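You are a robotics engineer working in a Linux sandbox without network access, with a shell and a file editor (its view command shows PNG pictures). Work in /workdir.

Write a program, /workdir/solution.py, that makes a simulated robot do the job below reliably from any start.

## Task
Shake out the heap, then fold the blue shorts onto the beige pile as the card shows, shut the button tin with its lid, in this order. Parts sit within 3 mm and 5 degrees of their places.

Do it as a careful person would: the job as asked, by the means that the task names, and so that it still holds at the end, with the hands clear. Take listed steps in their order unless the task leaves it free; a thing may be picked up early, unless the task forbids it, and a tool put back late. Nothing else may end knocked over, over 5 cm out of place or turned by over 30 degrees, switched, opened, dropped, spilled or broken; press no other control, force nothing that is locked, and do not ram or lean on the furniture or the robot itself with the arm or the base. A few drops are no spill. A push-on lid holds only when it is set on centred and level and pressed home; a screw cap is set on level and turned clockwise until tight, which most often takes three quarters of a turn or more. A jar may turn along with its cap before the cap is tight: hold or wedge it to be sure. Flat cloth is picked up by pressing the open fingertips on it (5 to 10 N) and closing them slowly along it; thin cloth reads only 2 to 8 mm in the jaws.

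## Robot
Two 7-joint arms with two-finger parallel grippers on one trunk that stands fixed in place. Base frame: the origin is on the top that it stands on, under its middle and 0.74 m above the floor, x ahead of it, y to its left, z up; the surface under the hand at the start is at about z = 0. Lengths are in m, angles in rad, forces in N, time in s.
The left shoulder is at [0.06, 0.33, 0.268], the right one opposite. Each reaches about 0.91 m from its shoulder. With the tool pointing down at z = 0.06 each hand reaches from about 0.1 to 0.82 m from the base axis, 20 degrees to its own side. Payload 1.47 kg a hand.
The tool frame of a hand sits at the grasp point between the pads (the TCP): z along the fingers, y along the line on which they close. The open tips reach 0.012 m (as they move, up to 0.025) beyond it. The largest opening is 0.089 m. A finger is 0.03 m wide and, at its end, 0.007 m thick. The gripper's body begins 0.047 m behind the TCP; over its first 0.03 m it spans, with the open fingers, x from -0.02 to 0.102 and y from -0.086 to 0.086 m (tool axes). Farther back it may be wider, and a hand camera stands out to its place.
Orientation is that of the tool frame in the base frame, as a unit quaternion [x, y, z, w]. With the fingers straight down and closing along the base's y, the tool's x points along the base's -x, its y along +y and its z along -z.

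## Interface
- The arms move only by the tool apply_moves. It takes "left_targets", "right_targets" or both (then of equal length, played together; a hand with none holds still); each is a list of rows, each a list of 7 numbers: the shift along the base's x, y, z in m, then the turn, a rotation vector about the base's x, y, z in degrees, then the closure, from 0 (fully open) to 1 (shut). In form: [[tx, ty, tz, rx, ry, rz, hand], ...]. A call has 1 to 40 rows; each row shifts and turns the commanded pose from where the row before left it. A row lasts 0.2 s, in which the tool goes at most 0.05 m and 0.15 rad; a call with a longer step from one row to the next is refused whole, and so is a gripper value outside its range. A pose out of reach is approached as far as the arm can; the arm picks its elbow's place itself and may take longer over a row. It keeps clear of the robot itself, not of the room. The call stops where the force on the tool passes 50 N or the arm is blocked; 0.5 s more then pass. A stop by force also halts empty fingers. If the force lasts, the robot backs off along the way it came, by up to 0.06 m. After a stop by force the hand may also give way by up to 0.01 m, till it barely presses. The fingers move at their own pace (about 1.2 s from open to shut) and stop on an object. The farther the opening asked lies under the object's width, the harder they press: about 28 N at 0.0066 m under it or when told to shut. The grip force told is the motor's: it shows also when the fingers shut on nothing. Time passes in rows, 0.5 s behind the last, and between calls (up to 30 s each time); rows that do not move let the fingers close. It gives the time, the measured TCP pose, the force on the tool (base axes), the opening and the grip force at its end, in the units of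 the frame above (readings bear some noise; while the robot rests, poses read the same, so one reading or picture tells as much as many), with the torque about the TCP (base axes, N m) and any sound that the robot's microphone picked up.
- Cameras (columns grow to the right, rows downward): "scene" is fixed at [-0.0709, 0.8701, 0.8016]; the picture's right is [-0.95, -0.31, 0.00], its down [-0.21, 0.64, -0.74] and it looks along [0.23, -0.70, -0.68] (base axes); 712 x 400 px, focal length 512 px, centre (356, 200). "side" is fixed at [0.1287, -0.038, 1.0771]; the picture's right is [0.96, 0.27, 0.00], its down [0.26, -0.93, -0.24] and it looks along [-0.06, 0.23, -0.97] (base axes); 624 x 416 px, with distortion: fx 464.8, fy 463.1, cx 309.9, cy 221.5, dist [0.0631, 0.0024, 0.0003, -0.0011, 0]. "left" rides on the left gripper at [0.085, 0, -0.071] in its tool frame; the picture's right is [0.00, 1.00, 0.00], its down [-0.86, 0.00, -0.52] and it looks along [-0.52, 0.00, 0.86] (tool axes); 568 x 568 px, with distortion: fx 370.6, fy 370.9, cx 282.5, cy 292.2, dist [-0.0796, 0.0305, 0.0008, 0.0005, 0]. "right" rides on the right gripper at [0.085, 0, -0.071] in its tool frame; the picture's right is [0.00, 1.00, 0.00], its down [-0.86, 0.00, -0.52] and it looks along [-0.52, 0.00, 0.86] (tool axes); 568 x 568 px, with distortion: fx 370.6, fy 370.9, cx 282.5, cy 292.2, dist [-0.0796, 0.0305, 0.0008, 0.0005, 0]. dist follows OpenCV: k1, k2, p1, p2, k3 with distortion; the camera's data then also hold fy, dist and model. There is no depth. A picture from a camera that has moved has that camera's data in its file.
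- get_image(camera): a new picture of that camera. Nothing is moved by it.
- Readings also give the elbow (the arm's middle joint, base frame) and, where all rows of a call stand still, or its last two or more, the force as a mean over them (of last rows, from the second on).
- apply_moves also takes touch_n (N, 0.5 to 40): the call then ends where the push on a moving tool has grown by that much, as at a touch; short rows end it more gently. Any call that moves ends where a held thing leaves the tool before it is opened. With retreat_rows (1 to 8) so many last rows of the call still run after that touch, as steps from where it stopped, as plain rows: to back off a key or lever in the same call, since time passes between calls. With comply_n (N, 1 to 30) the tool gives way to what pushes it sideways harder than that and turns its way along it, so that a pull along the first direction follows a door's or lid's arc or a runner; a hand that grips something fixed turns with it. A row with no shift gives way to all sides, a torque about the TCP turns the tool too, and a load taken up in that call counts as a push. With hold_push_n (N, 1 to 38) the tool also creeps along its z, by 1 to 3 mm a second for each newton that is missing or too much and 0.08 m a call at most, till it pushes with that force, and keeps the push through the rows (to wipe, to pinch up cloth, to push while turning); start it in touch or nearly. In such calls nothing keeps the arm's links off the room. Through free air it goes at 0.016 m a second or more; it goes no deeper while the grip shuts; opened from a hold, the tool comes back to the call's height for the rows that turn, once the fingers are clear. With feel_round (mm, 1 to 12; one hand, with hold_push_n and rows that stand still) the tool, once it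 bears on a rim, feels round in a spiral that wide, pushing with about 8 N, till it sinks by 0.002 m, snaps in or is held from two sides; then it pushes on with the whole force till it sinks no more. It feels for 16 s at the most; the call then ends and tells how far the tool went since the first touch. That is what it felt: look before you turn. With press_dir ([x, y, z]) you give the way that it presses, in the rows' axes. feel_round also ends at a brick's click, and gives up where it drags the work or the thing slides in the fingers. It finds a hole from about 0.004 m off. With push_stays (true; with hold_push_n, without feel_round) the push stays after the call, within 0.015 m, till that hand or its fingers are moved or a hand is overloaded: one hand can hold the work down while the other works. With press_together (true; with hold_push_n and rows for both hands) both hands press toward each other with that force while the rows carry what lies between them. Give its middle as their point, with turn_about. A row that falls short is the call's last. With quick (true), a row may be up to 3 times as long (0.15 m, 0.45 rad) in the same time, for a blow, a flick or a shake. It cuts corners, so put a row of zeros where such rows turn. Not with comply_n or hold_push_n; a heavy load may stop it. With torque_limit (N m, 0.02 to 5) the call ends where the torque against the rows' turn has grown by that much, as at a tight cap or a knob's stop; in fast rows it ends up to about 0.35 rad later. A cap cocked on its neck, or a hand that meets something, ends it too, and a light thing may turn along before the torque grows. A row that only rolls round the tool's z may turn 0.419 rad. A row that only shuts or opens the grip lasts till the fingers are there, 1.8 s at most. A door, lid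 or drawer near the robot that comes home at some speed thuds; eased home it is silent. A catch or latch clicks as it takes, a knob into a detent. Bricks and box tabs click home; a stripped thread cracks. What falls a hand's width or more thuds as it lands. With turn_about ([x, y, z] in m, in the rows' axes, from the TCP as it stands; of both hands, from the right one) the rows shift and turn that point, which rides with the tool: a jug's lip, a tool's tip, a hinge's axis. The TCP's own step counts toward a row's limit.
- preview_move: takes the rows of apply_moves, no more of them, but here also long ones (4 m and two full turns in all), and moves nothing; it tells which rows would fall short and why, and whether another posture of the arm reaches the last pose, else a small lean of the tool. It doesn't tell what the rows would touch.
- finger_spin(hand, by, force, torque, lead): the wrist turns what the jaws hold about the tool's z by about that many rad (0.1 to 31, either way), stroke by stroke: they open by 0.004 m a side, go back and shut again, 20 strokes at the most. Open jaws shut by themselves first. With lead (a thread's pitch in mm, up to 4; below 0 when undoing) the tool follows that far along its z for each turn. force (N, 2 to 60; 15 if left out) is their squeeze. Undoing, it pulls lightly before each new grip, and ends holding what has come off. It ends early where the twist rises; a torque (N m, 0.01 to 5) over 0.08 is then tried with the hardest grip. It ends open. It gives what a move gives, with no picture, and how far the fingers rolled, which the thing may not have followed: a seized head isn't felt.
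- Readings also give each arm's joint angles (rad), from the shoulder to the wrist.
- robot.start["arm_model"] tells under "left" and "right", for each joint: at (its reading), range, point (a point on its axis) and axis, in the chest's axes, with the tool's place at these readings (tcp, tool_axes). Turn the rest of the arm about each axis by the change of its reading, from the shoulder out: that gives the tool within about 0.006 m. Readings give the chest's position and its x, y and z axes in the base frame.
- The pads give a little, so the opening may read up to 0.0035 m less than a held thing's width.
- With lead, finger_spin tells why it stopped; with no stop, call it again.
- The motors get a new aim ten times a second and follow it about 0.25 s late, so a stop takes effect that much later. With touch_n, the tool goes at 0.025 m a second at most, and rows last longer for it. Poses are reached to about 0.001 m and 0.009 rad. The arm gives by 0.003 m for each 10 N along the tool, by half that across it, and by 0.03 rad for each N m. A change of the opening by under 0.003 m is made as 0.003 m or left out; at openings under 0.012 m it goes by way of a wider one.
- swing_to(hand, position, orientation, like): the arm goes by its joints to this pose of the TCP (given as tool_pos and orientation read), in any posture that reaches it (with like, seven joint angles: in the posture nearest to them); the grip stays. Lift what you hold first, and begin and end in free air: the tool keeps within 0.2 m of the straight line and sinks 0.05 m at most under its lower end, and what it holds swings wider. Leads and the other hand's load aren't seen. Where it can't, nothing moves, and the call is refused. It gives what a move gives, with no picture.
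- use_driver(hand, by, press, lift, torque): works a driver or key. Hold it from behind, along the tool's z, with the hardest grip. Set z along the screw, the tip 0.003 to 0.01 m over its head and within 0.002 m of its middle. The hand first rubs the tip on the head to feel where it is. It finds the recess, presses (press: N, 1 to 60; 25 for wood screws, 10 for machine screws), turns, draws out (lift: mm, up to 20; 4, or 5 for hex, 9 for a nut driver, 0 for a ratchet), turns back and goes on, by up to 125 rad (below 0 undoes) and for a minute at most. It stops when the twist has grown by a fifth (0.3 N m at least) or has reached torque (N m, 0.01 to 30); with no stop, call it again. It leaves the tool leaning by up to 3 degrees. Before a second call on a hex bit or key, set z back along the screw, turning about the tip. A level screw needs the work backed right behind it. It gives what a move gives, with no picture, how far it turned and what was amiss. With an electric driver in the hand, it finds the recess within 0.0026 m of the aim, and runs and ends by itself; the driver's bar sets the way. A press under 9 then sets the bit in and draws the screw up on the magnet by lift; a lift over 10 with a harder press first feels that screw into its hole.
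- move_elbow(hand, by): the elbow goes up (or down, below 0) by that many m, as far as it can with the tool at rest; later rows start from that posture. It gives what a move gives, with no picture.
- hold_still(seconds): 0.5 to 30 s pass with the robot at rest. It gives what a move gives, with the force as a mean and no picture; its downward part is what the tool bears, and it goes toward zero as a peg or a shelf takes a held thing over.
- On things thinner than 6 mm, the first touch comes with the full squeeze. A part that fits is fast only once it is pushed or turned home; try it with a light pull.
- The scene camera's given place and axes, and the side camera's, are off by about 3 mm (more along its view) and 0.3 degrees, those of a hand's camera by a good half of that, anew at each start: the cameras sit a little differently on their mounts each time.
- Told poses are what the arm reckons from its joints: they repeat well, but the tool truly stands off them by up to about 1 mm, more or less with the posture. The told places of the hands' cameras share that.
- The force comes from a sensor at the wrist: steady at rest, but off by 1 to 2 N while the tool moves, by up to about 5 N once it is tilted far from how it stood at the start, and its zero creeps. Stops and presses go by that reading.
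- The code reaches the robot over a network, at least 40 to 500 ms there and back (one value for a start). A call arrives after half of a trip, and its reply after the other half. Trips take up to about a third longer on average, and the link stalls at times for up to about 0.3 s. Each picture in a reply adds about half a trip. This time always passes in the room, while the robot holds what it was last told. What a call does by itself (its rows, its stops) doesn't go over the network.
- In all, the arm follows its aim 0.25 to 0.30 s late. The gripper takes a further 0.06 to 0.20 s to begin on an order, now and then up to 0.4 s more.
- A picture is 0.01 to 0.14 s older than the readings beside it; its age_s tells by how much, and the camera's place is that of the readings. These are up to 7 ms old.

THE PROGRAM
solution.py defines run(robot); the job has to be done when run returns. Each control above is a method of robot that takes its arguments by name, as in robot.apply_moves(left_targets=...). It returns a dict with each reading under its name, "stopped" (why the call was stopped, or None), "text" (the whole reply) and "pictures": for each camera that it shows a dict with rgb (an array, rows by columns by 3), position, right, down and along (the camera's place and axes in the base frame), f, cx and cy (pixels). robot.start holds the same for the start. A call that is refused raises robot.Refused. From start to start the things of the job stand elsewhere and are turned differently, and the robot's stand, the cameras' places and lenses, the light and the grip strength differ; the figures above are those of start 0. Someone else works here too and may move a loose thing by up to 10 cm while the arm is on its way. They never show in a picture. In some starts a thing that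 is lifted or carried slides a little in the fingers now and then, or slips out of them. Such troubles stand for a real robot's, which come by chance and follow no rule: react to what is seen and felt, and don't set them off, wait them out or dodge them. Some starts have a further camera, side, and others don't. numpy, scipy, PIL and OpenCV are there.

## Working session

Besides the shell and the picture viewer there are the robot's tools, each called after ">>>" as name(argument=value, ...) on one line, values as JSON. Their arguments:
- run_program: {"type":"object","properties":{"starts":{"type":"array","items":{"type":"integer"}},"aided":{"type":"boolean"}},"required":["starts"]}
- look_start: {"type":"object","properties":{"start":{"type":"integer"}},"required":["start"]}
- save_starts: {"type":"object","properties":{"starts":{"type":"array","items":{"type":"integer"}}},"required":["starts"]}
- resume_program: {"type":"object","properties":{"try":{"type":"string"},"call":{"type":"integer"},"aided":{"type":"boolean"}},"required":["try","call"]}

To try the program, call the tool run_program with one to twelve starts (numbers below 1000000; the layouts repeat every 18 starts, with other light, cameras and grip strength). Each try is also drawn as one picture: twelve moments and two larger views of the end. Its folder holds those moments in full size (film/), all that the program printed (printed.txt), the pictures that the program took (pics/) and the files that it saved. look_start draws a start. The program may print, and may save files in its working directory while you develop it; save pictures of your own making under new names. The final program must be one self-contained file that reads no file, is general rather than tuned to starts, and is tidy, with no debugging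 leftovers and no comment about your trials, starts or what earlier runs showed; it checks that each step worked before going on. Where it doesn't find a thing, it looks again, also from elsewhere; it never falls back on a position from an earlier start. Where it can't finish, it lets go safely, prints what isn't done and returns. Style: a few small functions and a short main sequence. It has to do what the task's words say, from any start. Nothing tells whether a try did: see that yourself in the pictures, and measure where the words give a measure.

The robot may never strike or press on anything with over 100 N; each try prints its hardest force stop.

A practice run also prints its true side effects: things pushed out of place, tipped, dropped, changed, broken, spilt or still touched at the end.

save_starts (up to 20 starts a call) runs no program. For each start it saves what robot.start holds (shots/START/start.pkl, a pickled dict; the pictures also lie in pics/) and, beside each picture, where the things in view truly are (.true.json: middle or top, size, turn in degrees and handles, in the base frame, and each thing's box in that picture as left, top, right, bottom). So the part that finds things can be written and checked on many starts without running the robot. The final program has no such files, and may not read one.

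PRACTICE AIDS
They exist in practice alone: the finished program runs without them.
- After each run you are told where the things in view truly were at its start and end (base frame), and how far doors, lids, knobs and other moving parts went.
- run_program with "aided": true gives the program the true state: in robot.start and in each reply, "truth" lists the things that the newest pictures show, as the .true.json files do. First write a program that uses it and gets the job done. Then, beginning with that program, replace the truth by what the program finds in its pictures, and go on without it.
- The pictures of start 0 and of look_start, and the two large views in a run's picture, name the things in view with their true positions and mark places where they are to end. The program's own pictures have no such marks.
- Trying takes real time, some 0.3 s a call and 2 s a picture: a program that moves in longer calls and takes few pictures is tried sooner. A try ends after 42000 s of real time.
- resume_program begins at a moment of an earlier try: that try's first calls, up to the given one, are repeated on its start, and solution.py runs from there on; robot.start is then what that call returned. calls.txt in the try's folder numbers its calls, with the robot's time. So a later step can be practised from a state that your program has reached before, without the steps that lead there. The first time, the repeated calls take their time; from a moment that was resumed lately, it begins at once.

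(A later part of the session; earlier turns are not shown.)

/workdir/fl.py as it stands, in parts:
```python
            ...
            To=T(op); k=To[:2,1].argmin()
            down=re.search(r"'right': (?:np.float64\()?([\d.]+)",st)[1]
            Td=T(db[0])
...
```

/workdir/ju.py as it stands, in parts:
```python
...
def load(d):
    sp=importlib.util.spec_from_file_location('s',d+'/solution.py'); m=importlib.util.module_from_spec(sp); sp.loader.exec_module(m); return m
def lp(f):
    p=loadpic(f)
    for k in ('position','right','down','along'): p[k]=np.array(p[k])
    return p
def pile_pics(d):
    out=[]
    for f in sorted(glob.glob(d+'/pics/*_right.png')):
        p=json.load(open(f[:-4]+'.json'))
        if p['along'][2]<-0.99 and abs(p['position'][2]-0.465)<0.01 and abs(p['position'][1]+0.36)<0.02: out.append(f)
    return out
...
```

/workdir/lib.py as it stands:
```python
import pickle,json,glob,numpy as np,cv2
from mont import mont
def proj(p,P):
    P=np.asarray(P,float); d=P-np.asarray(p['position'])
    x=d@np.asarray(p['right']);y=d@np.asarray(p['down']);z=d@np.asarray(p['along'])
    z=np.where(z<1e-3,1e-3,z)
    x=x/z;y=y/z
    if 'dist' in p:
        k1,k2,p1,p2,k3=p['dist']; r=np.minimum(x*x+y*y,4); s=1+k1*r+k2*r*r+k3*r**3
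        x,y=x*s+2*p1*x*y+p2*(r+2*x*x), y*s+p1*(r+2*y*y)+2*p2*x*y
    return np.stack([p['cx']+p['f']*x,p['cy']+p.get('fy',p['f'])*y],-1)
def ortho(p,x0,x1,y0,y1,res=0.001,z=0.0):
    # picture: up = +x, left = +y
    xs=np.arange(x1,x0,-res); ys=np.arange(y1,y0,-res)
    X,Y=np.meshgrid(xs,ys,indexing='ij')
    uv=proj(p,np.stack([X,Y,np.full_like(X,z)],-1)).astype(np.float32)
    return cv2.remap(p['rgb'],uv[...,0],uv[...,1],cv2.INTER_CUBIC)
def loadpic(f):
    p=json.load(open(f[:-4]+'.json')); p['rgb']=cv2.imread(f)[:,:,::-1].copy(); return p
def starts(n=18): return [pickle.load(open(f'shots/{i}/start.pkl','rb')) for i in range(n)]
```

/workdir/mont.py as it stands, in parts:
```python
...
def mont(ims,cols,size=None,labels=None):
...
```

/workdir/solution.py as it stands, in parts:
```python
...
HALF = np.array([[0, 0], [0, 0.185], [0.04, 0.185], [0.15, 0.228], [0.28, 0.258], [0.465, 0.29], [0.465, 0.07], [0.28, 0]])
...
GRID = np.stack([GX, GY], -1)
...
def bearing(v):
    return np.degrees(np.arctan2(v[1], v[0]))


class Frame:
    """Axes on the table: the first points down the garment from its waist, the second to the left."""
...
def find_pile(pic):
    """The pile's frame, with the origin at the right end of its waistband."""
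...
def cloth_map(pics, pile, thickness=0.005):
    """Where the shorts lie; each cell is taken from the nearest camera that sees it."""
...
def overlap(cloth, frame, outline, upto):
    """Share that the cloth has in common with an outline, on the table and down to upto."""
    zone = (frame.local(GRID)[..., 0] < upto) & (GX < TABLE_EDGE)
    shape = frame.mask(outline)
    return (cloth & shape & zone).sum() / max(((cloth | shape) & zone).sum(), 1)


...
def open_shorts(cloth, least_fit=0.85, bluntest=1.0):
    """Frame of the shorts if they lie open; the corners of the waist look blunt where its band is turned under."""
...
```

>>> run_program(starts=[112,113,114,115,116,117,120,123,124,126,127,128], aided=false)

```text
start 112: the program ran to its end; ended at 809 s after 495 calls; force stops 1, the hardest at 60 N; side effects: none; picture: runs/040_start112/film.png
truly, at the start (base frame, m): blue shorts middle [0.285, 0.035, 0.031], its own corners (two of the hem, then the upper outer ends) [[0.333, 0.023, 0.001], [0.321, 0.154, 0.002], [0.218, 0.158, 0.006], [0.196, 0.008, 0.004]], the middle of its top edge [0.26, 0.102, 0.001], 18% lying open; red button tin middle [0.253, 0.478, 0.018], turned 65.0 degrees; button tin lid middle [0.375, 0.494, 0.016], turned 58.0 degrees; red band t-shirt middle [0.023, 0.573, 0.037], its own corners (two of the hem, then the upper outer ends) [[-0.036, 0.547, 0.001], [0.015, 0.594, 0.001], [0.129, 0.561, 0.006], [0.049, 0.532, 0.001]], the middle of its top edge [0.035, 0.559, 0.076], 16% lying open
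truly, at the end (base frame, m): blue shorts middle [0.318, -0.382, 0.05], its own corners (two of the hem, then the upper outer ends) [[0.214, -0.224, 0.032], [0.262, -0.256, 0.042], [0.189, -0.354, 0.074], [0.174, -0.353, 0.042]], the middle of its top edge [0.188, -0.51, 0.051], 30% lying open; red button tin middle [0.255, 0.48, 0.018], turned 65.0 degrees; button tin lid middle [0.255, 0.48, 0.032], turned 60.0 degrees; red band t-shirt middle [0.023, 0.573, 0.037], its own corners (two of the hem, then the upper outer ends) [[-0.036, 0.547, 0.001], [0.015, 0.594, 0.001], [0.129, 0.561, 0.006], [0.049, 0.532, 0.001]], the middle of its top edge [0.035, 0.559, 0.076], 16% lying open; lid mat middle [0.375, 0.494, 0.004], turned 58.0 degrees; folded shorts middle [0.314, -0.364, 0.032], turned 98.0 degrees; folded shorts middle [0.308, -0.357, 0.016], turned 96.0 degrees; linen board middle [0.307, -0.358, 0.004], turned 97.0 degrees
At 183 s: the shorts do not lie neatly on the pile.
At 234 s: the cloth is not in the fingers.
At 318 s: the shorts are not seen.
At 455 s: the shorts do not lie neatly on the pile.

start 113: the program ran to its end; ended at 384 s after 200 calls; force stops 0; side effects: none; picture: runs/040_start113/film.png
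truly, at the start (base frame, m): blue shorts middle [0.277, 0.072, 0.029], its own corners (two of the hem, then the upper outer ends) [[0.23, 0.101, 0.001], [0.251, 0.007, 0.001], [0.265, -0.029, 0.036], [0.233, 0.074, 0.003]], the middle of its top edge [0.295, -0.014, 0.042], 20% lying open; red button tin middle [0.3, 0.454, 0.018], turned 117.0 degrees; button tin lid middle [0.425, 0.48, 0.016], turned 87.0 degrees; red band t-shirt middle [0.023, 0.573, 0.037], its own corners (two of the hem, then the upper outer ends) [[-0.036, 0.547, 0.001], [0.015, 0.594, 0.001], [0.129, 0.561, 0.006], [0.049, 0.532, 0.001]], the middle of its top edge [0.035, 0.559, 0.076], 16% lying open
truly, at the end (base frame, m): blue shorts middle [0.329, -0.364, 0.05], its own corners (two of the hem, then the upper outer ends) [[0.254, -0.237, 0.045], [0.216, -0.223, 0.045], [0.17, -0.351, 0.042], [0.196, -0.31, 0.058]], the middle of its top edge [0.207, -0.493, 0.057], 31% lying open; red button tin middle [0.3, 0.454, 0.018], turned 117.0 degrees; button tin lid middle [0.3, 0.454, 0.032], turned 87.0 degrees; lid mat middle [0.425, 0.48, 0.004], turned 87.0 degrees; red band t-shirt middle [0.023, 0.573, 0.037], its own corners (two of the hem, then the upper outer ends) [[-0.036, 0.547, 0.001], [0.015, 0.594, 0.001], [0.129, 0.561, 0.006], [0.049, 0.532, 0.001]], the middle of its top edge [0.035, 0.559, 0.076], 16% lying open; folded shorts middle [0.317, -0.343, 0.032], turned 99.0 degrees; folded shorts middle [0.309, -0.338, 0.016], turned 96.0 degrees; linen board middle [0.308, -0.34, 0.004], turned 98.0 degrees

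start 114: the program ran to its end; ended at 206 s after 158 calls; force stops 0; side effects: blue shorts on the floor; picture: runs/040_start114/film.png
truly, at the start (base frame, m): blue shorts middle [0.277, 0.072, 0.029], its own corners (two of the hem, then the upper outer ends) [[0.23, 0.101, 0.001], [0.251, 0.007, 0.001], [0.265, -0.029, 0.036], [0.233, 0.074, 0.003]], the middle of its top edge [0.295, -0.014, 0.042], 20% lying open; red button tin middle [0.263, 0.483, 0.018], turned 94.0 degrees; button tin lid middle [0.355, 0.462, 0.016], turned 82.0 degrees; red band t-shirt middle [0.023, 0.573, 0.037], its own corners (two of the hem, then the upper outer ends) [[-0.036, 0.547, 0.001], [0.015, 0.594, 0.001], [0.129, 0.561, 0.006], [0.049, 0.532, 0.001]], the middle of its top edge [0.035, 0.559, 0.076], 16% lying open
truly, at the end (base frame, m): blue shorts middle [0.658, -0.45, -0.717], its own corners (two of the hem, then the upper outer ends) [[0.599, -0.272, -0.727], [0.752, -0.491, -0.737], [0.613, -0.542, -0.73], [0.666, -0.373, -0.738]], the middle of its top edge [0.569, -0.421, -0.738], 21% lying open; red button tin middle [0.265, 0.484, 0.018], turned 93.0 degrees; button tin lid middle [0.264, 0.484, 0.032], turned 82.0 degrees; lid mat middle [0.355, 0.462, 0.004], turned 82.0 degrees; red band t-shirt middle [0.023, 0.573, 0.037], its own corners (two of the hem, then the upper outer ends) [[-0.036, 0.547, 0.001], [0.015, 0.594, 0.001], [0.129, 0.561, 0.006], [0.049, 0.532, 0.001]], the middle of its top edge [0.035, 0.559, 0.076], 16% lying open; folded shorts middle [0.313, -0.355, 0.032], turned 90.0 degrees; folded shorts middle [0.307, -0.35, 0.016], turned 87.0 degrees; linen board middle [0.308, -0.353, 0.004],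 turned 89.0 degrees
At 92 s: the shorts are not seen.
At 102 s: the shorts are not seen.
At 107 s: the shorts are not seen.
At 111 s: the shorts are not seen.
At 116 s: the shorts are not seen.
At 120 s: the shorts are not seen.
At 124 s: the shorts are not seen.
At 129 s: the shorts are not seen.
At 133 s: the shorts are not seen.
At 137 s: the shorts are not seen.
At 142 s: the shorts are not seen.
At 146 s: the shorts are not seen.
Not done: fold the shorts onto the pile (the shorts are not seen).

start 115: the program ran to its end; ended at 717 s after 347 calls; force stops 0; side effects: none; picture: runs/040_start115/film.png
truly, at the start (base frame, m): blue shorts middle [0.283, 0.048, 0.029], its own corners (two of the hem, then the upper outer ends) [[0.33, 0.019, 0.001], [0.309, 0.113, 0.001], [0.295, 0.149, 0.036], [0.327, 0.046, 0.003]], the middle of its top edge [0.265, 0.134, 0.042], 20% lying open; red button tin middle [0.257, 0.461, 0.018], turned 69.0 degrees; button tin lid middle [0.366, 0.451, 0.016], turned 100.0 degrees; red band t-shirt middle [0.023, 0.573, 0.037], its own corners (two of the hem, then the upper outer ends) [[-0.036, 0.547, 0.001], [0.014, 0.594, 0.001], [0.128, 0.561, 0.006], [0.049, 0.532, 0.001]], the middle of its top edge [0.035, 0.559, 0.076], 16% lying open; folded shorts middle [0.319, -0.298, 0.032], turned 93.0 degrees; folded shorts middle [0.313, -0.293, 0.016], turned 91.0 degrees; linen board middle [0.314, -0.296, 0.004], turned 92.0 degrees
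truly, at the end (base frame, m): blue shorts middle [0.334, -0.322, 0.049], its own corners (two of the hem, then the upper outer ends) [[0.269, -0.219, 0.041], [0.275, -0.147, 0.044], [0.182, -0.278, 0.045], [0.198, -0.28, 0.062]], the middle of its top edge [0.195, -0.465, 0.045], 32% lying open; red button tin middle [0.259, 0.462, 0.018], turned 69.0 degrees; button tin lid middle [0.259, 0.461, 0.032], turned 101.0 degrees; lid mat middle [0.366, 0.451, 0.004], turned 100.0 degrees; red band t-shirt middle [0.023, 0.573, 0.037], its own corners (two of the hem, then the upper outer ends) [[-0.036, 0.547, 0.001], [0.014, 0.594, 0.001], [0.128, 0.561, 0.006], [0.049, 0.532, 0.001]], the middle of its top edge [0.035, 0.559, 0.076], 16% lying open; folded shorts middle [0.327, -0.298, 0.032], turned 93.0 degrees; folded shorts middle [0.317, -0.293, 0.016], turned 90.0 degrees; linen board middle [0.315, -0.296, 0.004], turned 92.0 degrees
At 265 s: the shorts do not lie neatly on the pile.

start 116: the program ran to its end; ended at 997 s after 571 calls; force stops 0; side effects: none; picture: runs/040_start116/film.png
truly, at the start (base frame, m): blue shorts middle [0.285, 0.035, 0.031], its own corners (two of the hem, then the upper outer ends) [[0.333, 0.023, 0.001], [0.321, 0.154, 0.002], [0.218, 0.158, 0.006], [0.196, 0.008, 0.004]], the middle of its top edge [0.26, 0.102, 0.001], 18% lying open; red button tin middle [0.295, 0.497, 0.018], turned 83.0 degrees; button tin lid middle [0.401, 0.433, 0.016], turned 76.0 degrees; red band t-shirt middle [0.023, 0.573, 0.037], its own corners (two of the hem, then the upper outer ends) [[-0.036, 0.547, 0.001], [0.015, 0.594, 0.001], [0.129, 0.561, 0.006], [0.049, 0.532, 0.001]], the middle of its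 top edge [0.035, 0.559, 0.076], 16% lying open
truly, at the end (base frame, m): blue shorts middle [0.342, -0.399, 0.049], its own corners (two of the hem, then the upper outer ends) [[0.301, -0.274, 0.041], [0.266, -0.238, 0.05], [0.178, -0.361, 0.039], [0.197, -0.356, 0.064]], the middle of its top edge [0.204, -0.54, 0.053], 31% lying open; red button tin middle [0.296, 0.498, 0.018], turned 83.0 degrees; button tin lid middle [0.295, 0.499, 0.032], turned 76.0 degrees; lid mat middle [0.401, 0.433, 0.004], turned 76.0 degrees; red band t-shirt middle [0.023, 0.573, 0.037], its own corners (two of the hem, then the upper outer ends) [[-0.036, 0.547, 0.001], [0.015, 0.594, 0.001], [0.129, 0.561, 0.006], [0.049, 0.532, 0.001]], the middle of its top edge [0.035, 0.559, 0.076], 16% lying open; folded shorts middle [0.33, -0.375, 0.032], turned 95.0 degrees; folded shorts middle [0.321, -0.37, 0.016], turned 92.0 degrees; linen board middle [0.32, -0.373, 0.004], turned 94.0 degrees
At 205 s: the shorts do not lie neatly on the pile.
At 323 s: the shorts are not seen.
At 472 s: the shorts do not lie neatly on the pile.
At 685 s: the shorts do not lie neatly on the pile.

start 117: the program ran to its end; ended at 416 s after 228 calls; force stops 0; side effects: none; picture: runs/040_start117/film.png
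truly, at the start (base frame, m): blue shorts middle [0.285, 0.035, 0.031], its own corners (two of the hem, then the upper outer ends) [[0.333, 0.023, 0.001], [0.321, 0.154, 0.002], [0.218, 0.158, 0.006], [0.196, 0.008, 0.004]], the middle of its top edge [0.26, 0.102, 0.001], 18% lying open; red button tin middle [0.273, 0.445, 0.018], turned 90.0 degrees; button tin lid middle [0.424, 0.466, 0.016], turned 92.0 degrees; red band t-shirt middle [0.023, 0.573, 0.037], its own corners (two of the hem, then the upper outer ends) [[-0.036, 0.547, 0.001], [0.015, 0.594, 0.001], [0.129, 0.561, 0.006], [0.049, 0.532, 0.001]], the middle of its top edge [0.035, 0.559, 0.076], 16% lying open
truly, at the end (base frame, m): blue shorts middle [0.315, -0.378, 0.049], its own corners (two of the hem, then the upper outer ends) [[0.287, -0.241, 0.042], [0.273, -0.21, 0.041], [0.173, -0.298, 0.042], [0.192, -0.303, 0.066]], the middle of its top edge [0.156, -0.48, 0.051], 31% lying open; red button tin middle [0.274, 0.445, 0.018], turned 90.0 degrees; button tin lid middle [0.273, 0.446, 0.032], turned 91.0 degrees; lid mat middle [0.424, 0.466, 0.004], turned 92.0 degrees; red band t-shirt middle [0.023, 0.573, 0.037], its own corners (two of the hem, then the upper outer ends) [[-0.036, 0.547, 0.001], [0.015, 0.594, 0.001], [0.129, 0.561, 0.006], [0.049, 0.532, 0.001]], the middle of its top edge [0.035, 0.559, 0.076], 16% lying open; folded shorts middle [0.313, -0.36, 0.032], turned 83.0 degrees; folded shorts middle [0.306, -0.353, 0.016], turned 81.0 degrees; linen board middle [0.304, -0.356, 0.004], turned 82.0 degrees
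At 127 s: the shorts are not seen.

start 120: the program ran to its end; ended at 306 s after 169 calls; force stops 0; side effects: none; picture: runs/040_start120/film.png
truly, at the start (base frame, m): blue shorts middle [0.283, 0.048, 0.029], its own corners (two of the hem, then the upper outer ends) [[0.33, 0.019, 0.001], [0.309, 0.113, 0.001], [0.295, 0.149, 0.036], [0.327, 0.046, 0.003]], the middle of its top edge [0.265, 0.134, 0.042], 20% lying open; red button tin middle [0.263, 0.492, 0.018], turned 114.0 degrees; button tin lid middle [0.378, 0.444, 0.016], turned 90.0 degrees; red band t-shirt middle [0.023, 0.573, 0.037], its own corners (two of the hem, then the upper outer ends) [[-0.036, 0.547, 0.001], [0.014, 0.594, 0.001], [0.128, 0.561, 0.006], [0.049, 0.532, 0.001]], the middle of its top edge [0.035, 0.559, 0.076], 16% lying open
truly, at the end (base frame, m): blue shorts middle [0.32, -0.344, 0.049], its own corners (two of the hem, then the upper outer ends) [[0.283, -0.21, 0.042], [0.275, -0.161, 0.057], [0.173, -0.269, 0.039], [0.187, -0.295, 0.063]], the middle of its top edge [0.16, -0.466, 0.045], 32% lying open; red button tin middle [0.264, 0.492, 0.018], turned 113.0 degrees; button tin lid middle [0.264, 0.492, 0.032], turned 89.0 degrees; lid mat middle [0.378, 0.444, 0.004], turned 90.0 degrees; red band t-shirt middle [0.023, 0.573, 0.037], its own corners (two of the hem, then the upper outer ends) [[-0.036, 0.547, 0.001], [0.014, 0.594, 0.001], [0.128, 0.561, 0.006], [0.049, 0.532, 0.001]], the middle of its top edge [0.035, 0.559, 0.076], 16% lying open; folded shorts middle [0.307, -0.317, 0.032], turned 83.0 degrees; folded shorts middle [0.3, -0.311, 0.016], turned 81.0 degrees; linen board middle [0.299, -0.314,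 0.004], turned 82.0 degrees

start 123: the program ran to its end; ended at 602 s after 326 calls; force stops 0; side effects: none; picture: runs/040_start123/film.png
truly, at the start (base frame, m): blue shorts middle [0.277, 0.072, 0.029], its own corners (two of the hem, then the upper outer ends) [[0.23, 0.101, 0.001], [0.251, 0.007, 0.001], [0.265, -0.029, 0.036], [0.233, 0.074, 0.003]], the middle of its top edge [0.295, -0.014, 0.042], 20% lying open; red button tin middle [0.29, 0.439, 0.018], turned 104.0 degrees; button tin lid middle [0.404, 0.509, 0.016], turned 65.0 degrees; red band t-shirt middle [0.023, 0.573, 0.037], its own corners (two of the hem, then the upper outer ends) [[-0.036, 0.547, 0.001], [0.015, 0.594, 0.001], [0.129, 0.561, 0.006], [0.049, 0.532, 0.001]], the middle of its top edge [0.035, 0.559, 0.076], 16% lying open
truly, at the end (base frame, m): blue shorts middle [0.33, -0.381, 0.049], its own corners (two of the hem, then the upper outer ends) [[0.286, -0.259, 0.042], [0.272, -0.208, 0.041], [0.191, -0.312, 0.03], [0.199, -0.325, 0.065]], the middle of its top edge [0.177, -0.506, 0.045], 31% lying open; red button tin middle [0.291, 0.439, 0.018], turned 104.0 degrees; button tin lid middle [0.291, 0.438, 0.032], turned 65.0 degrees; lid mat middle [0.404, 0.509, 0.004], turned 65.0 degrees; red band t-shirt middle [0.023, 0.573, 0.037], its own corners (two of the hem, then the upper outer ends) [[-0.036, 0.547, 0.001], [0.015, 0.594, 0.001], [0.129, 0.561, 0.006], [0.049, 0.532, 0.001]], the middle of its top edge [0.035, 0.559, 0.076], 16% lying open; folded shorts middle [0.328, -0.362, 0.032], turned 88.0 degrees; folded shorts middle [0.32, -0.355, 0.016], turned 86.0 degrees; linen board middle [0.319, -0.358, 0.004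], turned 87.0 degrees
At 100 s: the shorts are not seen.
At 177 s: the shorts are not seen.

start 124: the program ran to its end; ended at 671 s after 399 calls; force stops 0; side effects: none; picture: runs/040_start124/film.png
truly, at the start (base frame, m): blue shorts middle [0.277, 0.072, 0.029], its own corners (two of the hem, then the upper outer ends) [[0.23, 0.101, 0.001], [0.251, 0.007, 0.001], [0.265, -0.029, 0.036], [0.233, 0.074, 0.003]], the middle of its top edge [0.295, -0.014, 0.042], 20% lying open; red button tin middle [0.28, 0.468, 0.018], turned 98.0 degrees; button tin lid middle [0.415, 0.505, 0.016], turned 115.0 degrees; red band t-shirt middle [0.023, 0.573, 0.037], its own corners (two of the hem, then the upper outer ends) [[-0.036, 0.547, 0.001], [0.015, 0.594, 0.001], [0.129, 0.561, 0.006], [0.049, 0.532, 0.001]], the middle of its top edge [0.035, 0.559, 0.076], 16% lying open
truly, at the end (base frame, m): blue shorts middle [0.33, -0.31, 0.05], its own corners (two of the hem, then the upper outer ends) [[0.251, -0.202, 0.042], [0.233, -0.163, 0.042], [0.177, -0.292, 0.035], [0.195, -0.27, 0.059]], the middle of its top edge [0.208, -0.458, 0.057], 31% lying open; red button tin middle [0.281, 0.468, 0.018], turned 97.0 degrees; button tin lid middle [0.281, 0.468, 0.032], turned 114.0 degrees; lid mat middle [0.415, 0.505, 0.004], turned 115.0 degrees; red band t-shirt middle [0.023, 0.573, 0.037], its own corners (two of the hem, then the upper outer ends) [[-0.036, 0.547, 0.001], [0.015, 0.594, 0.001], [0.129, 0.561, 0.006], [0.049, 0.532, 0.001]], the middle of its top edge [0.035, 0.559, 0.076], 16% lying open; folded shorts middle [0.317, -0.283, 0.032], turned 98.0 degrees; folded shorts middle [0.308, -0.278, 0.016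], turned 95.0 degrees; linen board middle [0.308, -0.281, 0.004], turned 97.0 degrees
At 160 s: the shorts are not seen.
At 228 s: the shorts are not seen.
At 391 s: the shorts do not lie neatly on the pile.

start 126: the program ran to its end; ended at 327 s after 162 calls; force stops 0; side effects: none; picture: runs/040_start126/film.png
truly, at the start (base frame, m): blue shorts middle [0.283, 0.048, 0.029], its own corners (two of the hem, then the upper outer ends) [[0.33, 0.019, 0.001], [0.309, 0.113, 0.001], [0.295, 0.149, 0.036], [0.327, 0.046, 0.003]], the middle of its top edge [0.265, 0.134, 0.042], 20% lying open; red button tin middle [0.3, 0.502, 0.018], turned 54.0 degrees; button tin lid middle [0.396, 0.44, 0.016], turned 83.0 degrees; red band t-shirt middle [0.023, 0.573, 0.037], its own corners (two of the hem, then the upper outer ends) [[-0.036, 0.547, 0.001], [0.014, 0.594, 0.001], [0.128, 0.561, 0.006], [0.049, 0.532, 0.001]], the middle of its top edge [0.035, 0.559, 0.076], 16% lying open
truly, at the end (base frame, m): blue shorts middle [0.323, -0.288, 0.049], its own corners (two of the hem, then the upper outer ends) [[0.265, -0.167, 0.041], [0.264, -0.106, 0.048], [0.175, -0.215, 0.045], [0.198, -0.228, 0.065]], the middle of its top edge [0.169, -0.404, 0.054], 32% lying open; red button tin middle [0.301, 0.503, 0.018], turned 56.0 degrees; button tin lid middle [0.302, 0.503, 0.032], turned 86.0 degrees; lid mat middle [0.396, 0.44, 0.004], turned 83.0 degrees; red band t-shirt middle [0.023, 0.573, 0.037], its own corners (two of the hem, then the upper outer ends) [[-0.036, 0.547, 0.001], [0.014, 0.594, 0.001], [0.128, 0.561, 0.006], [0.049, 0.532, 0.001]], the middle of its top edge [0.035, 0.559, 0.076], 16% lying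 open; folded shorts middle [0.313, -0.264, 0.032], turned 86.0 degrees; folded shorts middle [0.305, -0.258, 0.016], turned 84.0 degrees; linen board middle [0.304, -0.261, 0.004], turned 85.0 degrees

start 127: the program ran to its end; ended at 341 s after 169 calls; force stops 0; side effects: none; picture: runs/040_start127/film.png
truly, at the start (base frame, m): blue shorts middle [0.283, 0.048, 0.029], its own corners (two of the hem, then the upper outer ends) [[0.33, 0.018, 0.001], [0.31, 0.113, 0.001], [0.295, 0.149, 0.036], [0.327, 0.046, 0.003]], the middle of its top edge [0.266, 0.133, 0.042], 20% lying open; red button tin middle [0.28, 0.463, 0.018], turned 74.0 degrees; button tin lid middle [0.424, 0.44, 0.016], turned 74.0 degrees; red band t-shirt middle [0.023, 0.573, 0.037], its own corners (two of the hem, then the upper outer ends) [[-0.036, 0.547, 0.001], [0.015, 0.594, 0.001], [0.129, 0.561, 0.006], [0.049, 0.532, 0.001]], the middle of its top edge [0.035, 0.559, 0.076], 16% lying open
truly, at the end (base frame, m): blue shorts middle [0.315, -0.387, 0.049], its own corners (two of the hem, then the upper outer ends) [[0.265, -0.246, 0.041], [0.24, -0.215, 0.033], [0.168, -0.324, 0.049], [0.181, -0.344, 0.057]], the middle of its top edge [0.165, -0.516, 0.044], 32% lying open; red button tin middle [0.283, 0.465, 0.018], turned 73.0 degrees; button tin lid middle [0.283, 0.465, 0.032], turned 74.0 degrees; lid mat middle [0.424, 0.44, 0.004], turned 74.0 degrees; red band t-shirt middle [0.023, 0.573, 0.037], its own corners (two of the hem, then the upper outer ends) [[-0.036, 0.547, 0.001], [0.015, 0.594, 0.001], [0.129, 0.561, 0.006], [0.049, 0.532, 0.001]], the middle of its top edge [0.035, 0.559, 0.076], 16% lying open; folded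 shorts middle [0.31, -0.373, 0.032], turned 89.0 degrees; folded shorts middle [0.303, -0.366, 0.016], turned 86.0 degrees; linen board middle [0.302, -0.369, 0.004], turned 88.0 degrees

start 128: the program ran to its end; ended at 669 s after 414 calls; force stops 0; side effects: none; picture: runs/040_start128/film.png
truly, at the start (base frame, m): blue shorts middle [0.283, 0.048, 0.029], its own corners (two of the hem, then the upper outer ends) [[0.33, 0.018, 0.001], [0.31, 0.113, 0.001], [0.295, 0.149, 0.036], [0.327, 0.046, 0.003]], the middle of its top edge [0.266, 0.133, 0.042], 20% lying open; red button tin middle [0.28, 0.472, 0.018], turned 106.0 degrees; button tin lid middle [0.429, 0.473, 0.016], turned 102.0 degrees; red band t-shirt middle [0.023, 0.573, 0.037], its own corners (two of the hem, then the upper outer ends) [[-0.036, 0.547, 0.001], [0.015, 0.594, 0.001], [0.129, 0.561, 0.006], [0.049, 0.532, 0.001]], the middle of its top edge [0.035, 0.559, 0.076], 16% lying open
truly, at the end (base frame, m): blue shorts middle [0.318, -0.351, 0.05], its own corners (two of the hem, then the upper outer ends) [[0.269, -0.238, 0.041], [0.222, -0.193, 0.04], [0.164, -0.311, 0.046], [0.188, -0.313, 0.069]], the middle of its top edge [0.188, -0.497, 0.055], 31% lying open; red button tin middle [0.281, 0.472, 0.018], turned 106.0 degrees; button tin lid middle [0.281, 0.471, 0.032], turned 102.0 degrees; red band t-shirt middle [0.023, 0.572, 0.036], its own corners (two of the hem, then the upper outer ends) [[-0.036, 0.547, 0.001], [0.015, 0.594, 0.001], [0.13, 0.561, 0.006], [0.049, 0.532, 0.001]], the middle of its top edge [0.046, 0.547, 0.063], 17% lying open; lid mat middle [0.429, 0.473, 0.004], turned 102.0 degrees; folded shorts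 middle [0.305, -0.329, 0.032], turned 93.0 degrees; folded shorts middle [0.299, -0.323, 0.016], turned 91.0 degrees; linen board middle [0.299, -0.325, 0.004], turned 92.0 degrees
At 162 s: the shorts do not lie neatly on the pile.
At 303 s: the shorts are not seen.
At 391 s: the shorts are not seen.
```

```bash
cd /workdir && sed -i 's/abs(p\[.position.\]\[2\]-0.55)<0.006/abs(p["position"][2]-0.55)<0.012/' ju.py && python3 ju.py 040 112 113 115 116 117 120 123 124 126 127 128 | sed 's/np.float64//g'
```

```text
112 [('005', ([0.198, -0.527], (7.25))), ('106', ([0.198, -0.529], (7.5))), ('293', ([0.199, -0.533], (7.75))), ('449', ([0.201, -0.536], (8.0)))]
    124 off [-17.   1.  -9.  -4.] size [ 8. -5.] fit 0.833
    308 off [ -5. -21. -12.   2.] size [-7. 24.] fit 0.851
    464 off [-14.  -3.  -9.  -2.] size [5. 1.] fit 0.858
    503 off [-8. -3. -9. -2.] size [-1.  0.] fit 0.884
113 [('005', ([0.199, -0.506], (7.75))), ('139', ([0.204, -0.515], (8.75)))]
    155 off [ -9.   1.  -3. -18.] size [  7. -18.] fit 0.892
    193 off [ -6.  -1.   9. -18.] size [ 15. -16.] fit 0.887
115 [('005', ([0.191, -0.458], (3.0))), ('094', ([0.192, -0.459], (3.0))), ('300', ([0.195, -0.458], (2.75)))]
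    111 off [-17.  -7. -10.  14.] size [ 7. 21.] fit 0.884
    152 off [-14.  -6.  -1.  16.] size [13. 22.] fit 0.917
    316 off [-8. -6. -9. 10.] size [-1. 16.] fit 0.905
    353 off [-2. -5. -3. 12.] size [-0. 17.] fit 0.941
116 [('005', ([0.202, -0.528], (3.75))), ('118', ([0.207, -0.539], (4.5))), ('291', ([0.207, -0.54], (4.5))), ('423', ([0.208, -0.539], (4.5))), ('535', ([0.208, -0.54], (4.5)))]
    142 off [ -5. -10.   1. -26.] size [  5. -16.] fit 0.880
    306 off [-14. -18.  -4. -32.] size [ 10. -14.] fit 0.842
    438 off [  0. -18.   1.   5.] size [ 1. 22.] fit 0.925
    550 off [-10.  -4.   3.  -6.] size [12. -2.] fit 0.933
    585 off [-8. -4.  7. -8.] size [15. -4.] fit 0.932
117 [('005', ([0.157, -0.491], (-7.0))), ('169', ([0.157, -0.492], (-7.0)))]
    185 off [-10.  -1.   1.  -5.] size [12. -4.] fit 0.894
    223 off [-3.  1.  9. -3.] size [12. -4.] fit 0.907
120 [('005', ([0.156, -0.453], (-7.0))), ('101', ([0.156, -0.453], (-7.0)))]
    119 off [-3. -8.  2.  2.] size [ 5. 10.] fit 0.933
    159 off [ 1. -9. 10.  3.] size [ 9. 12.] fit 0.907
123 [('005', ([0.182, -0.509], (-2.0))), ('277', ([0.181, -0.51], (-2.25)))]
    292 off [-9. -1. -5. -1.] size [4. 0.] fit 0.896
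    328 off [-3. -1.  3.  5.] size [5. 7.] fit 0.929
124 [('005', ([0.202, -0.45], (7.75))), ('251', ([0.202, -0.45], (7.75))), ('353', ([0.202, -0.451], (7.75)))]
    266 off [-17.   9.  -2.  18.] size [14.  9.] fit 0.845
    368 off [ -3.  -8.  -7. -10.] size [-4. -2.] fit 0.913
    404 off [ -0.  -9.  -1. -10.] size [-1. -1.] fit 0.931
126 [('005', ([0.165, -0.407], (-3.75))), ('093', ([0.165, -0.407], (-3.75)))]
    110 off [ 0. -3. -6.  8.] size [-6. 11.] fit 0.931
    150 off [ 4. -1.  2. 10.] size [-2. 11.] fit 0.936
127 [('005', ([0.17, -0.519], (-1.5))), ('100', ([0.17, -0.52], (-1.5)))]
    117 off [-6.  3. -2.  5.] size [4. 2.] fit 0.901
    160 off [0. 2. 6. 5.] size [6. 3.] fit 0.920
128 [('005', ([0.181, -0.488], (3.25))), ('097', ([0.181, -0.49], (3.25))), ('363', ([0.18, -0.49], (3.25)))]
    114 off [-14. -47.  -4. -48.] size [10. -1.] fit 0.774
    378 off [-2. -5. -3. -9.] size [-1. -4.] fit 0.922
    418 off [ 2. -6.  5. -9.] size [ 3. -3.] fit 0.913
```

View /workdir/v/a.png

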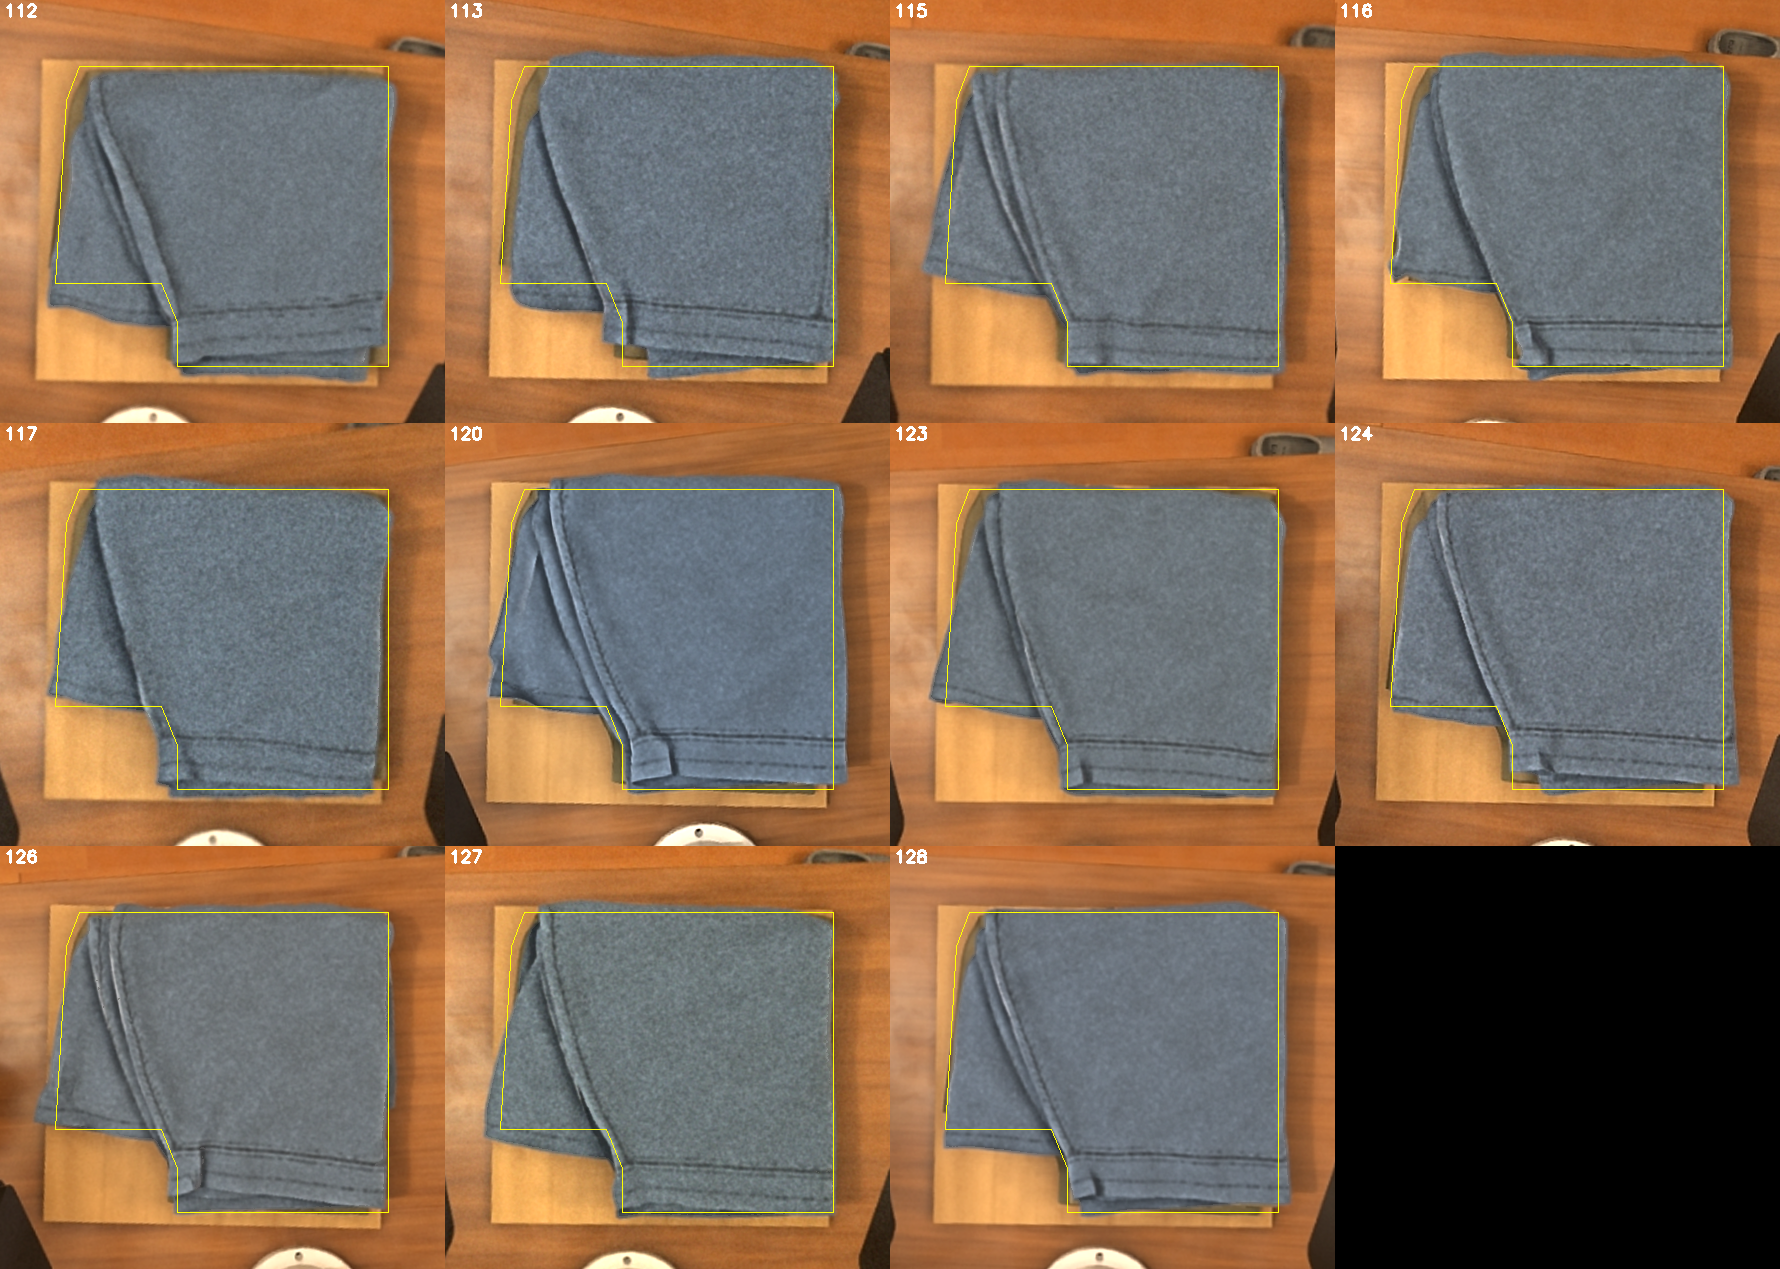

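View /workdir/runs/040_start114/film.png

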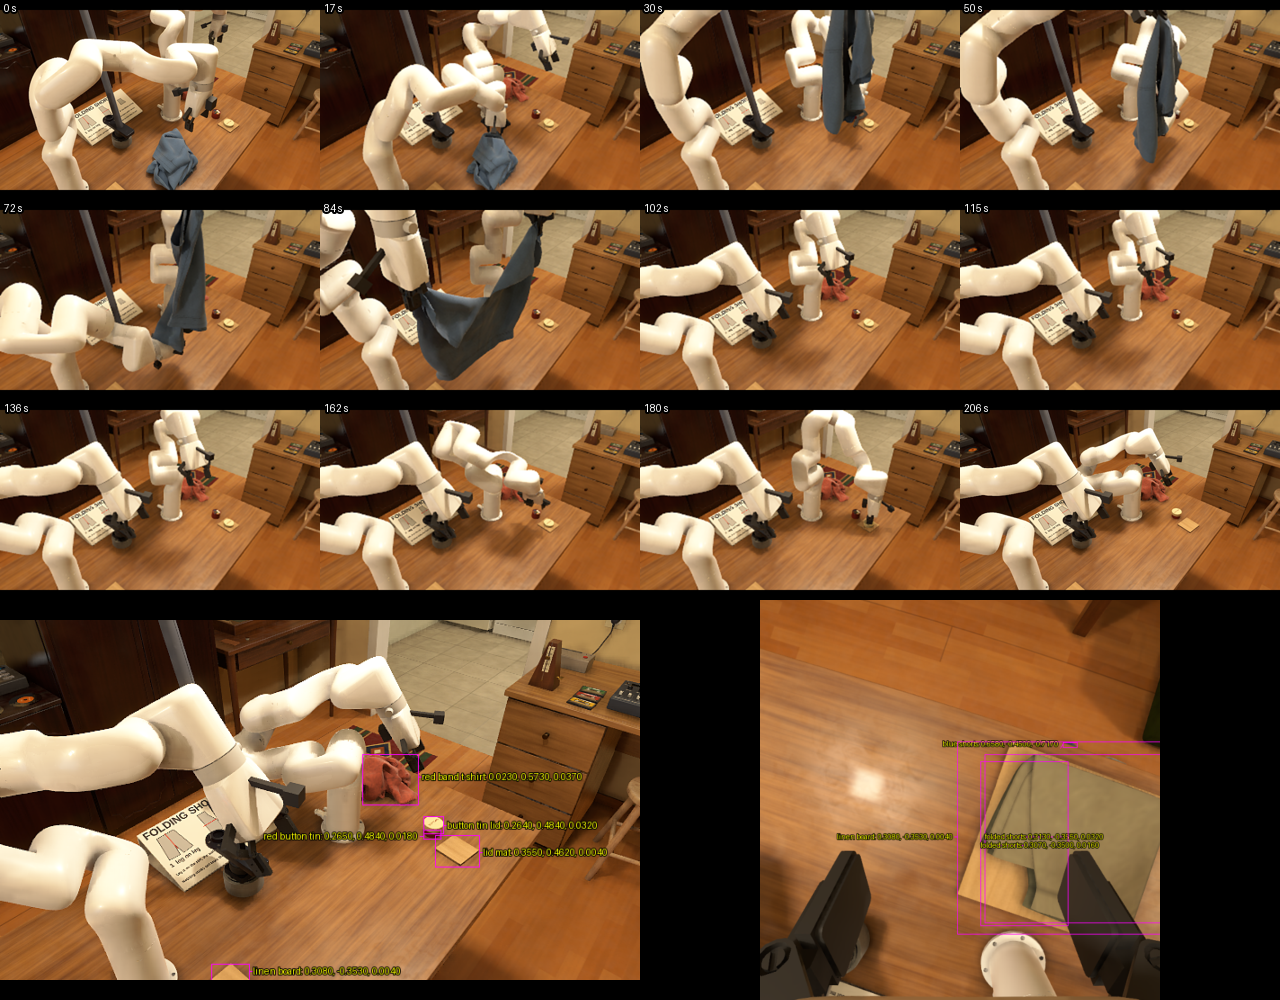

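```bash
cd /workdir && python3 - <<'E'
from ju2 import *
import solution as S
ims=[];lab=[]
for d in sorted(glob.glob('runs/040_start*')):
    pile=S.find_pile(lp(pile_pics(d)[0])); row=[]
    for f in sorted(glob.glob(d+'/pics/*_left.png')):
        p=json.load(open(f[:-4]+'.json'))
        if p['along'][2]<-0.95 and abs(p['position'][2]-0.56)<0.01:
            c=S.cloth_map([lp(f)],pile); pts=S.GRID[c]
            if len(pts)<2500: row.append(f[-12:-9]+':GONE')
            else:
                r,l=(pts[np.argmax(pts@[-1,0.75*side])] for side in (-1,1)); sh=S.Frame((l+r)/2,S.bearing(l-r)-90)
                row.append('%s:x%.3f a%.0f f%.2f%s'%(f[-12:-9],sh.origin[0],sh.angle,S.overlap(c,sh,np.vstack([S.HALF,S.HALF[::-1]*[1,-1]]),0.26),'' if S.open_shorts(c,0.91,0.375) else ' NO'))
            ims.append(ortho(lp(f),0.08,0.72,-0.45,0.35,0.0032,0.0)[...,::-1]); lab.append(d[-3:]+'.'+f[-12:-9])
    print(d[-3:],'  '.join(row))
cv2.imwrite('v/a.png',mont(ims,7,(250,200),lab))
E
sed -n 45,66p runs/040_start114/calls.txt
```

```text
112 072:x0.218 a-9 f0.96  221:GONE  268:x0.217 a-5 f0.96  419:x0.197 a-11 f0.95
113 063:x0.505 a1 f0.00 NO  111:x0.224 a-5 f0.98
114 
115 064:x0.220 a-6 f0.96  231:x0.242 a-20 f0.63 NO  275:x0.264 a-17 f0.96
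116 089:x0.213 a-8 f0.94  219:GONE  266:x0.214 a-6 f0.97  399:x0.179 a3 f0.95  511:x0.173 a-2 f0.95
117 092:GONE  143:x0.234 a-4 f0.96
120 066:x0.176 a-11 f0.94
123 066:GONE  118:GONE  169:x0.254 a-5 f0.83 NO  252:x0.171 a1 f0.96
124 065:x0.500 a0 f0.00 NO  115:GONE  163:GONE  226:x0.209 a-8 f0.97  328:x0.195 a-13 f0.98
126 063:x0.245 a-15 f0.95
127 065:x0.203 a-12 f0.96
128 061:x0.197 a-15 f0.92  224:GONE  289:GONE  333:x0.160 a-6 f0.97
45 69.7 s get_image
46 72.2 s apply_moves
47 77.8 s apply_moves
48 83.7 s apply_moves
49 88.4 s apply_moves
50 91.2 s apply_moves
51 92.2 s apply_moves
52 92.4 s get_image
53 97.2 s apply_moves
54 99.2 s swing_to
55 101.6 s swing_to
56 102.4 s apply_moves
57 102.6 s get_image
58 102.8 s get_image
59 104.1 s apply_moves
60 105.0 s swing_to
61 105.8 s swing_to
62 106.7 s apply_moves
63 106.9 s get_image
64 107.3 s get_image
65 108.6 s apply_moves
66 109.6 s swing_to
```

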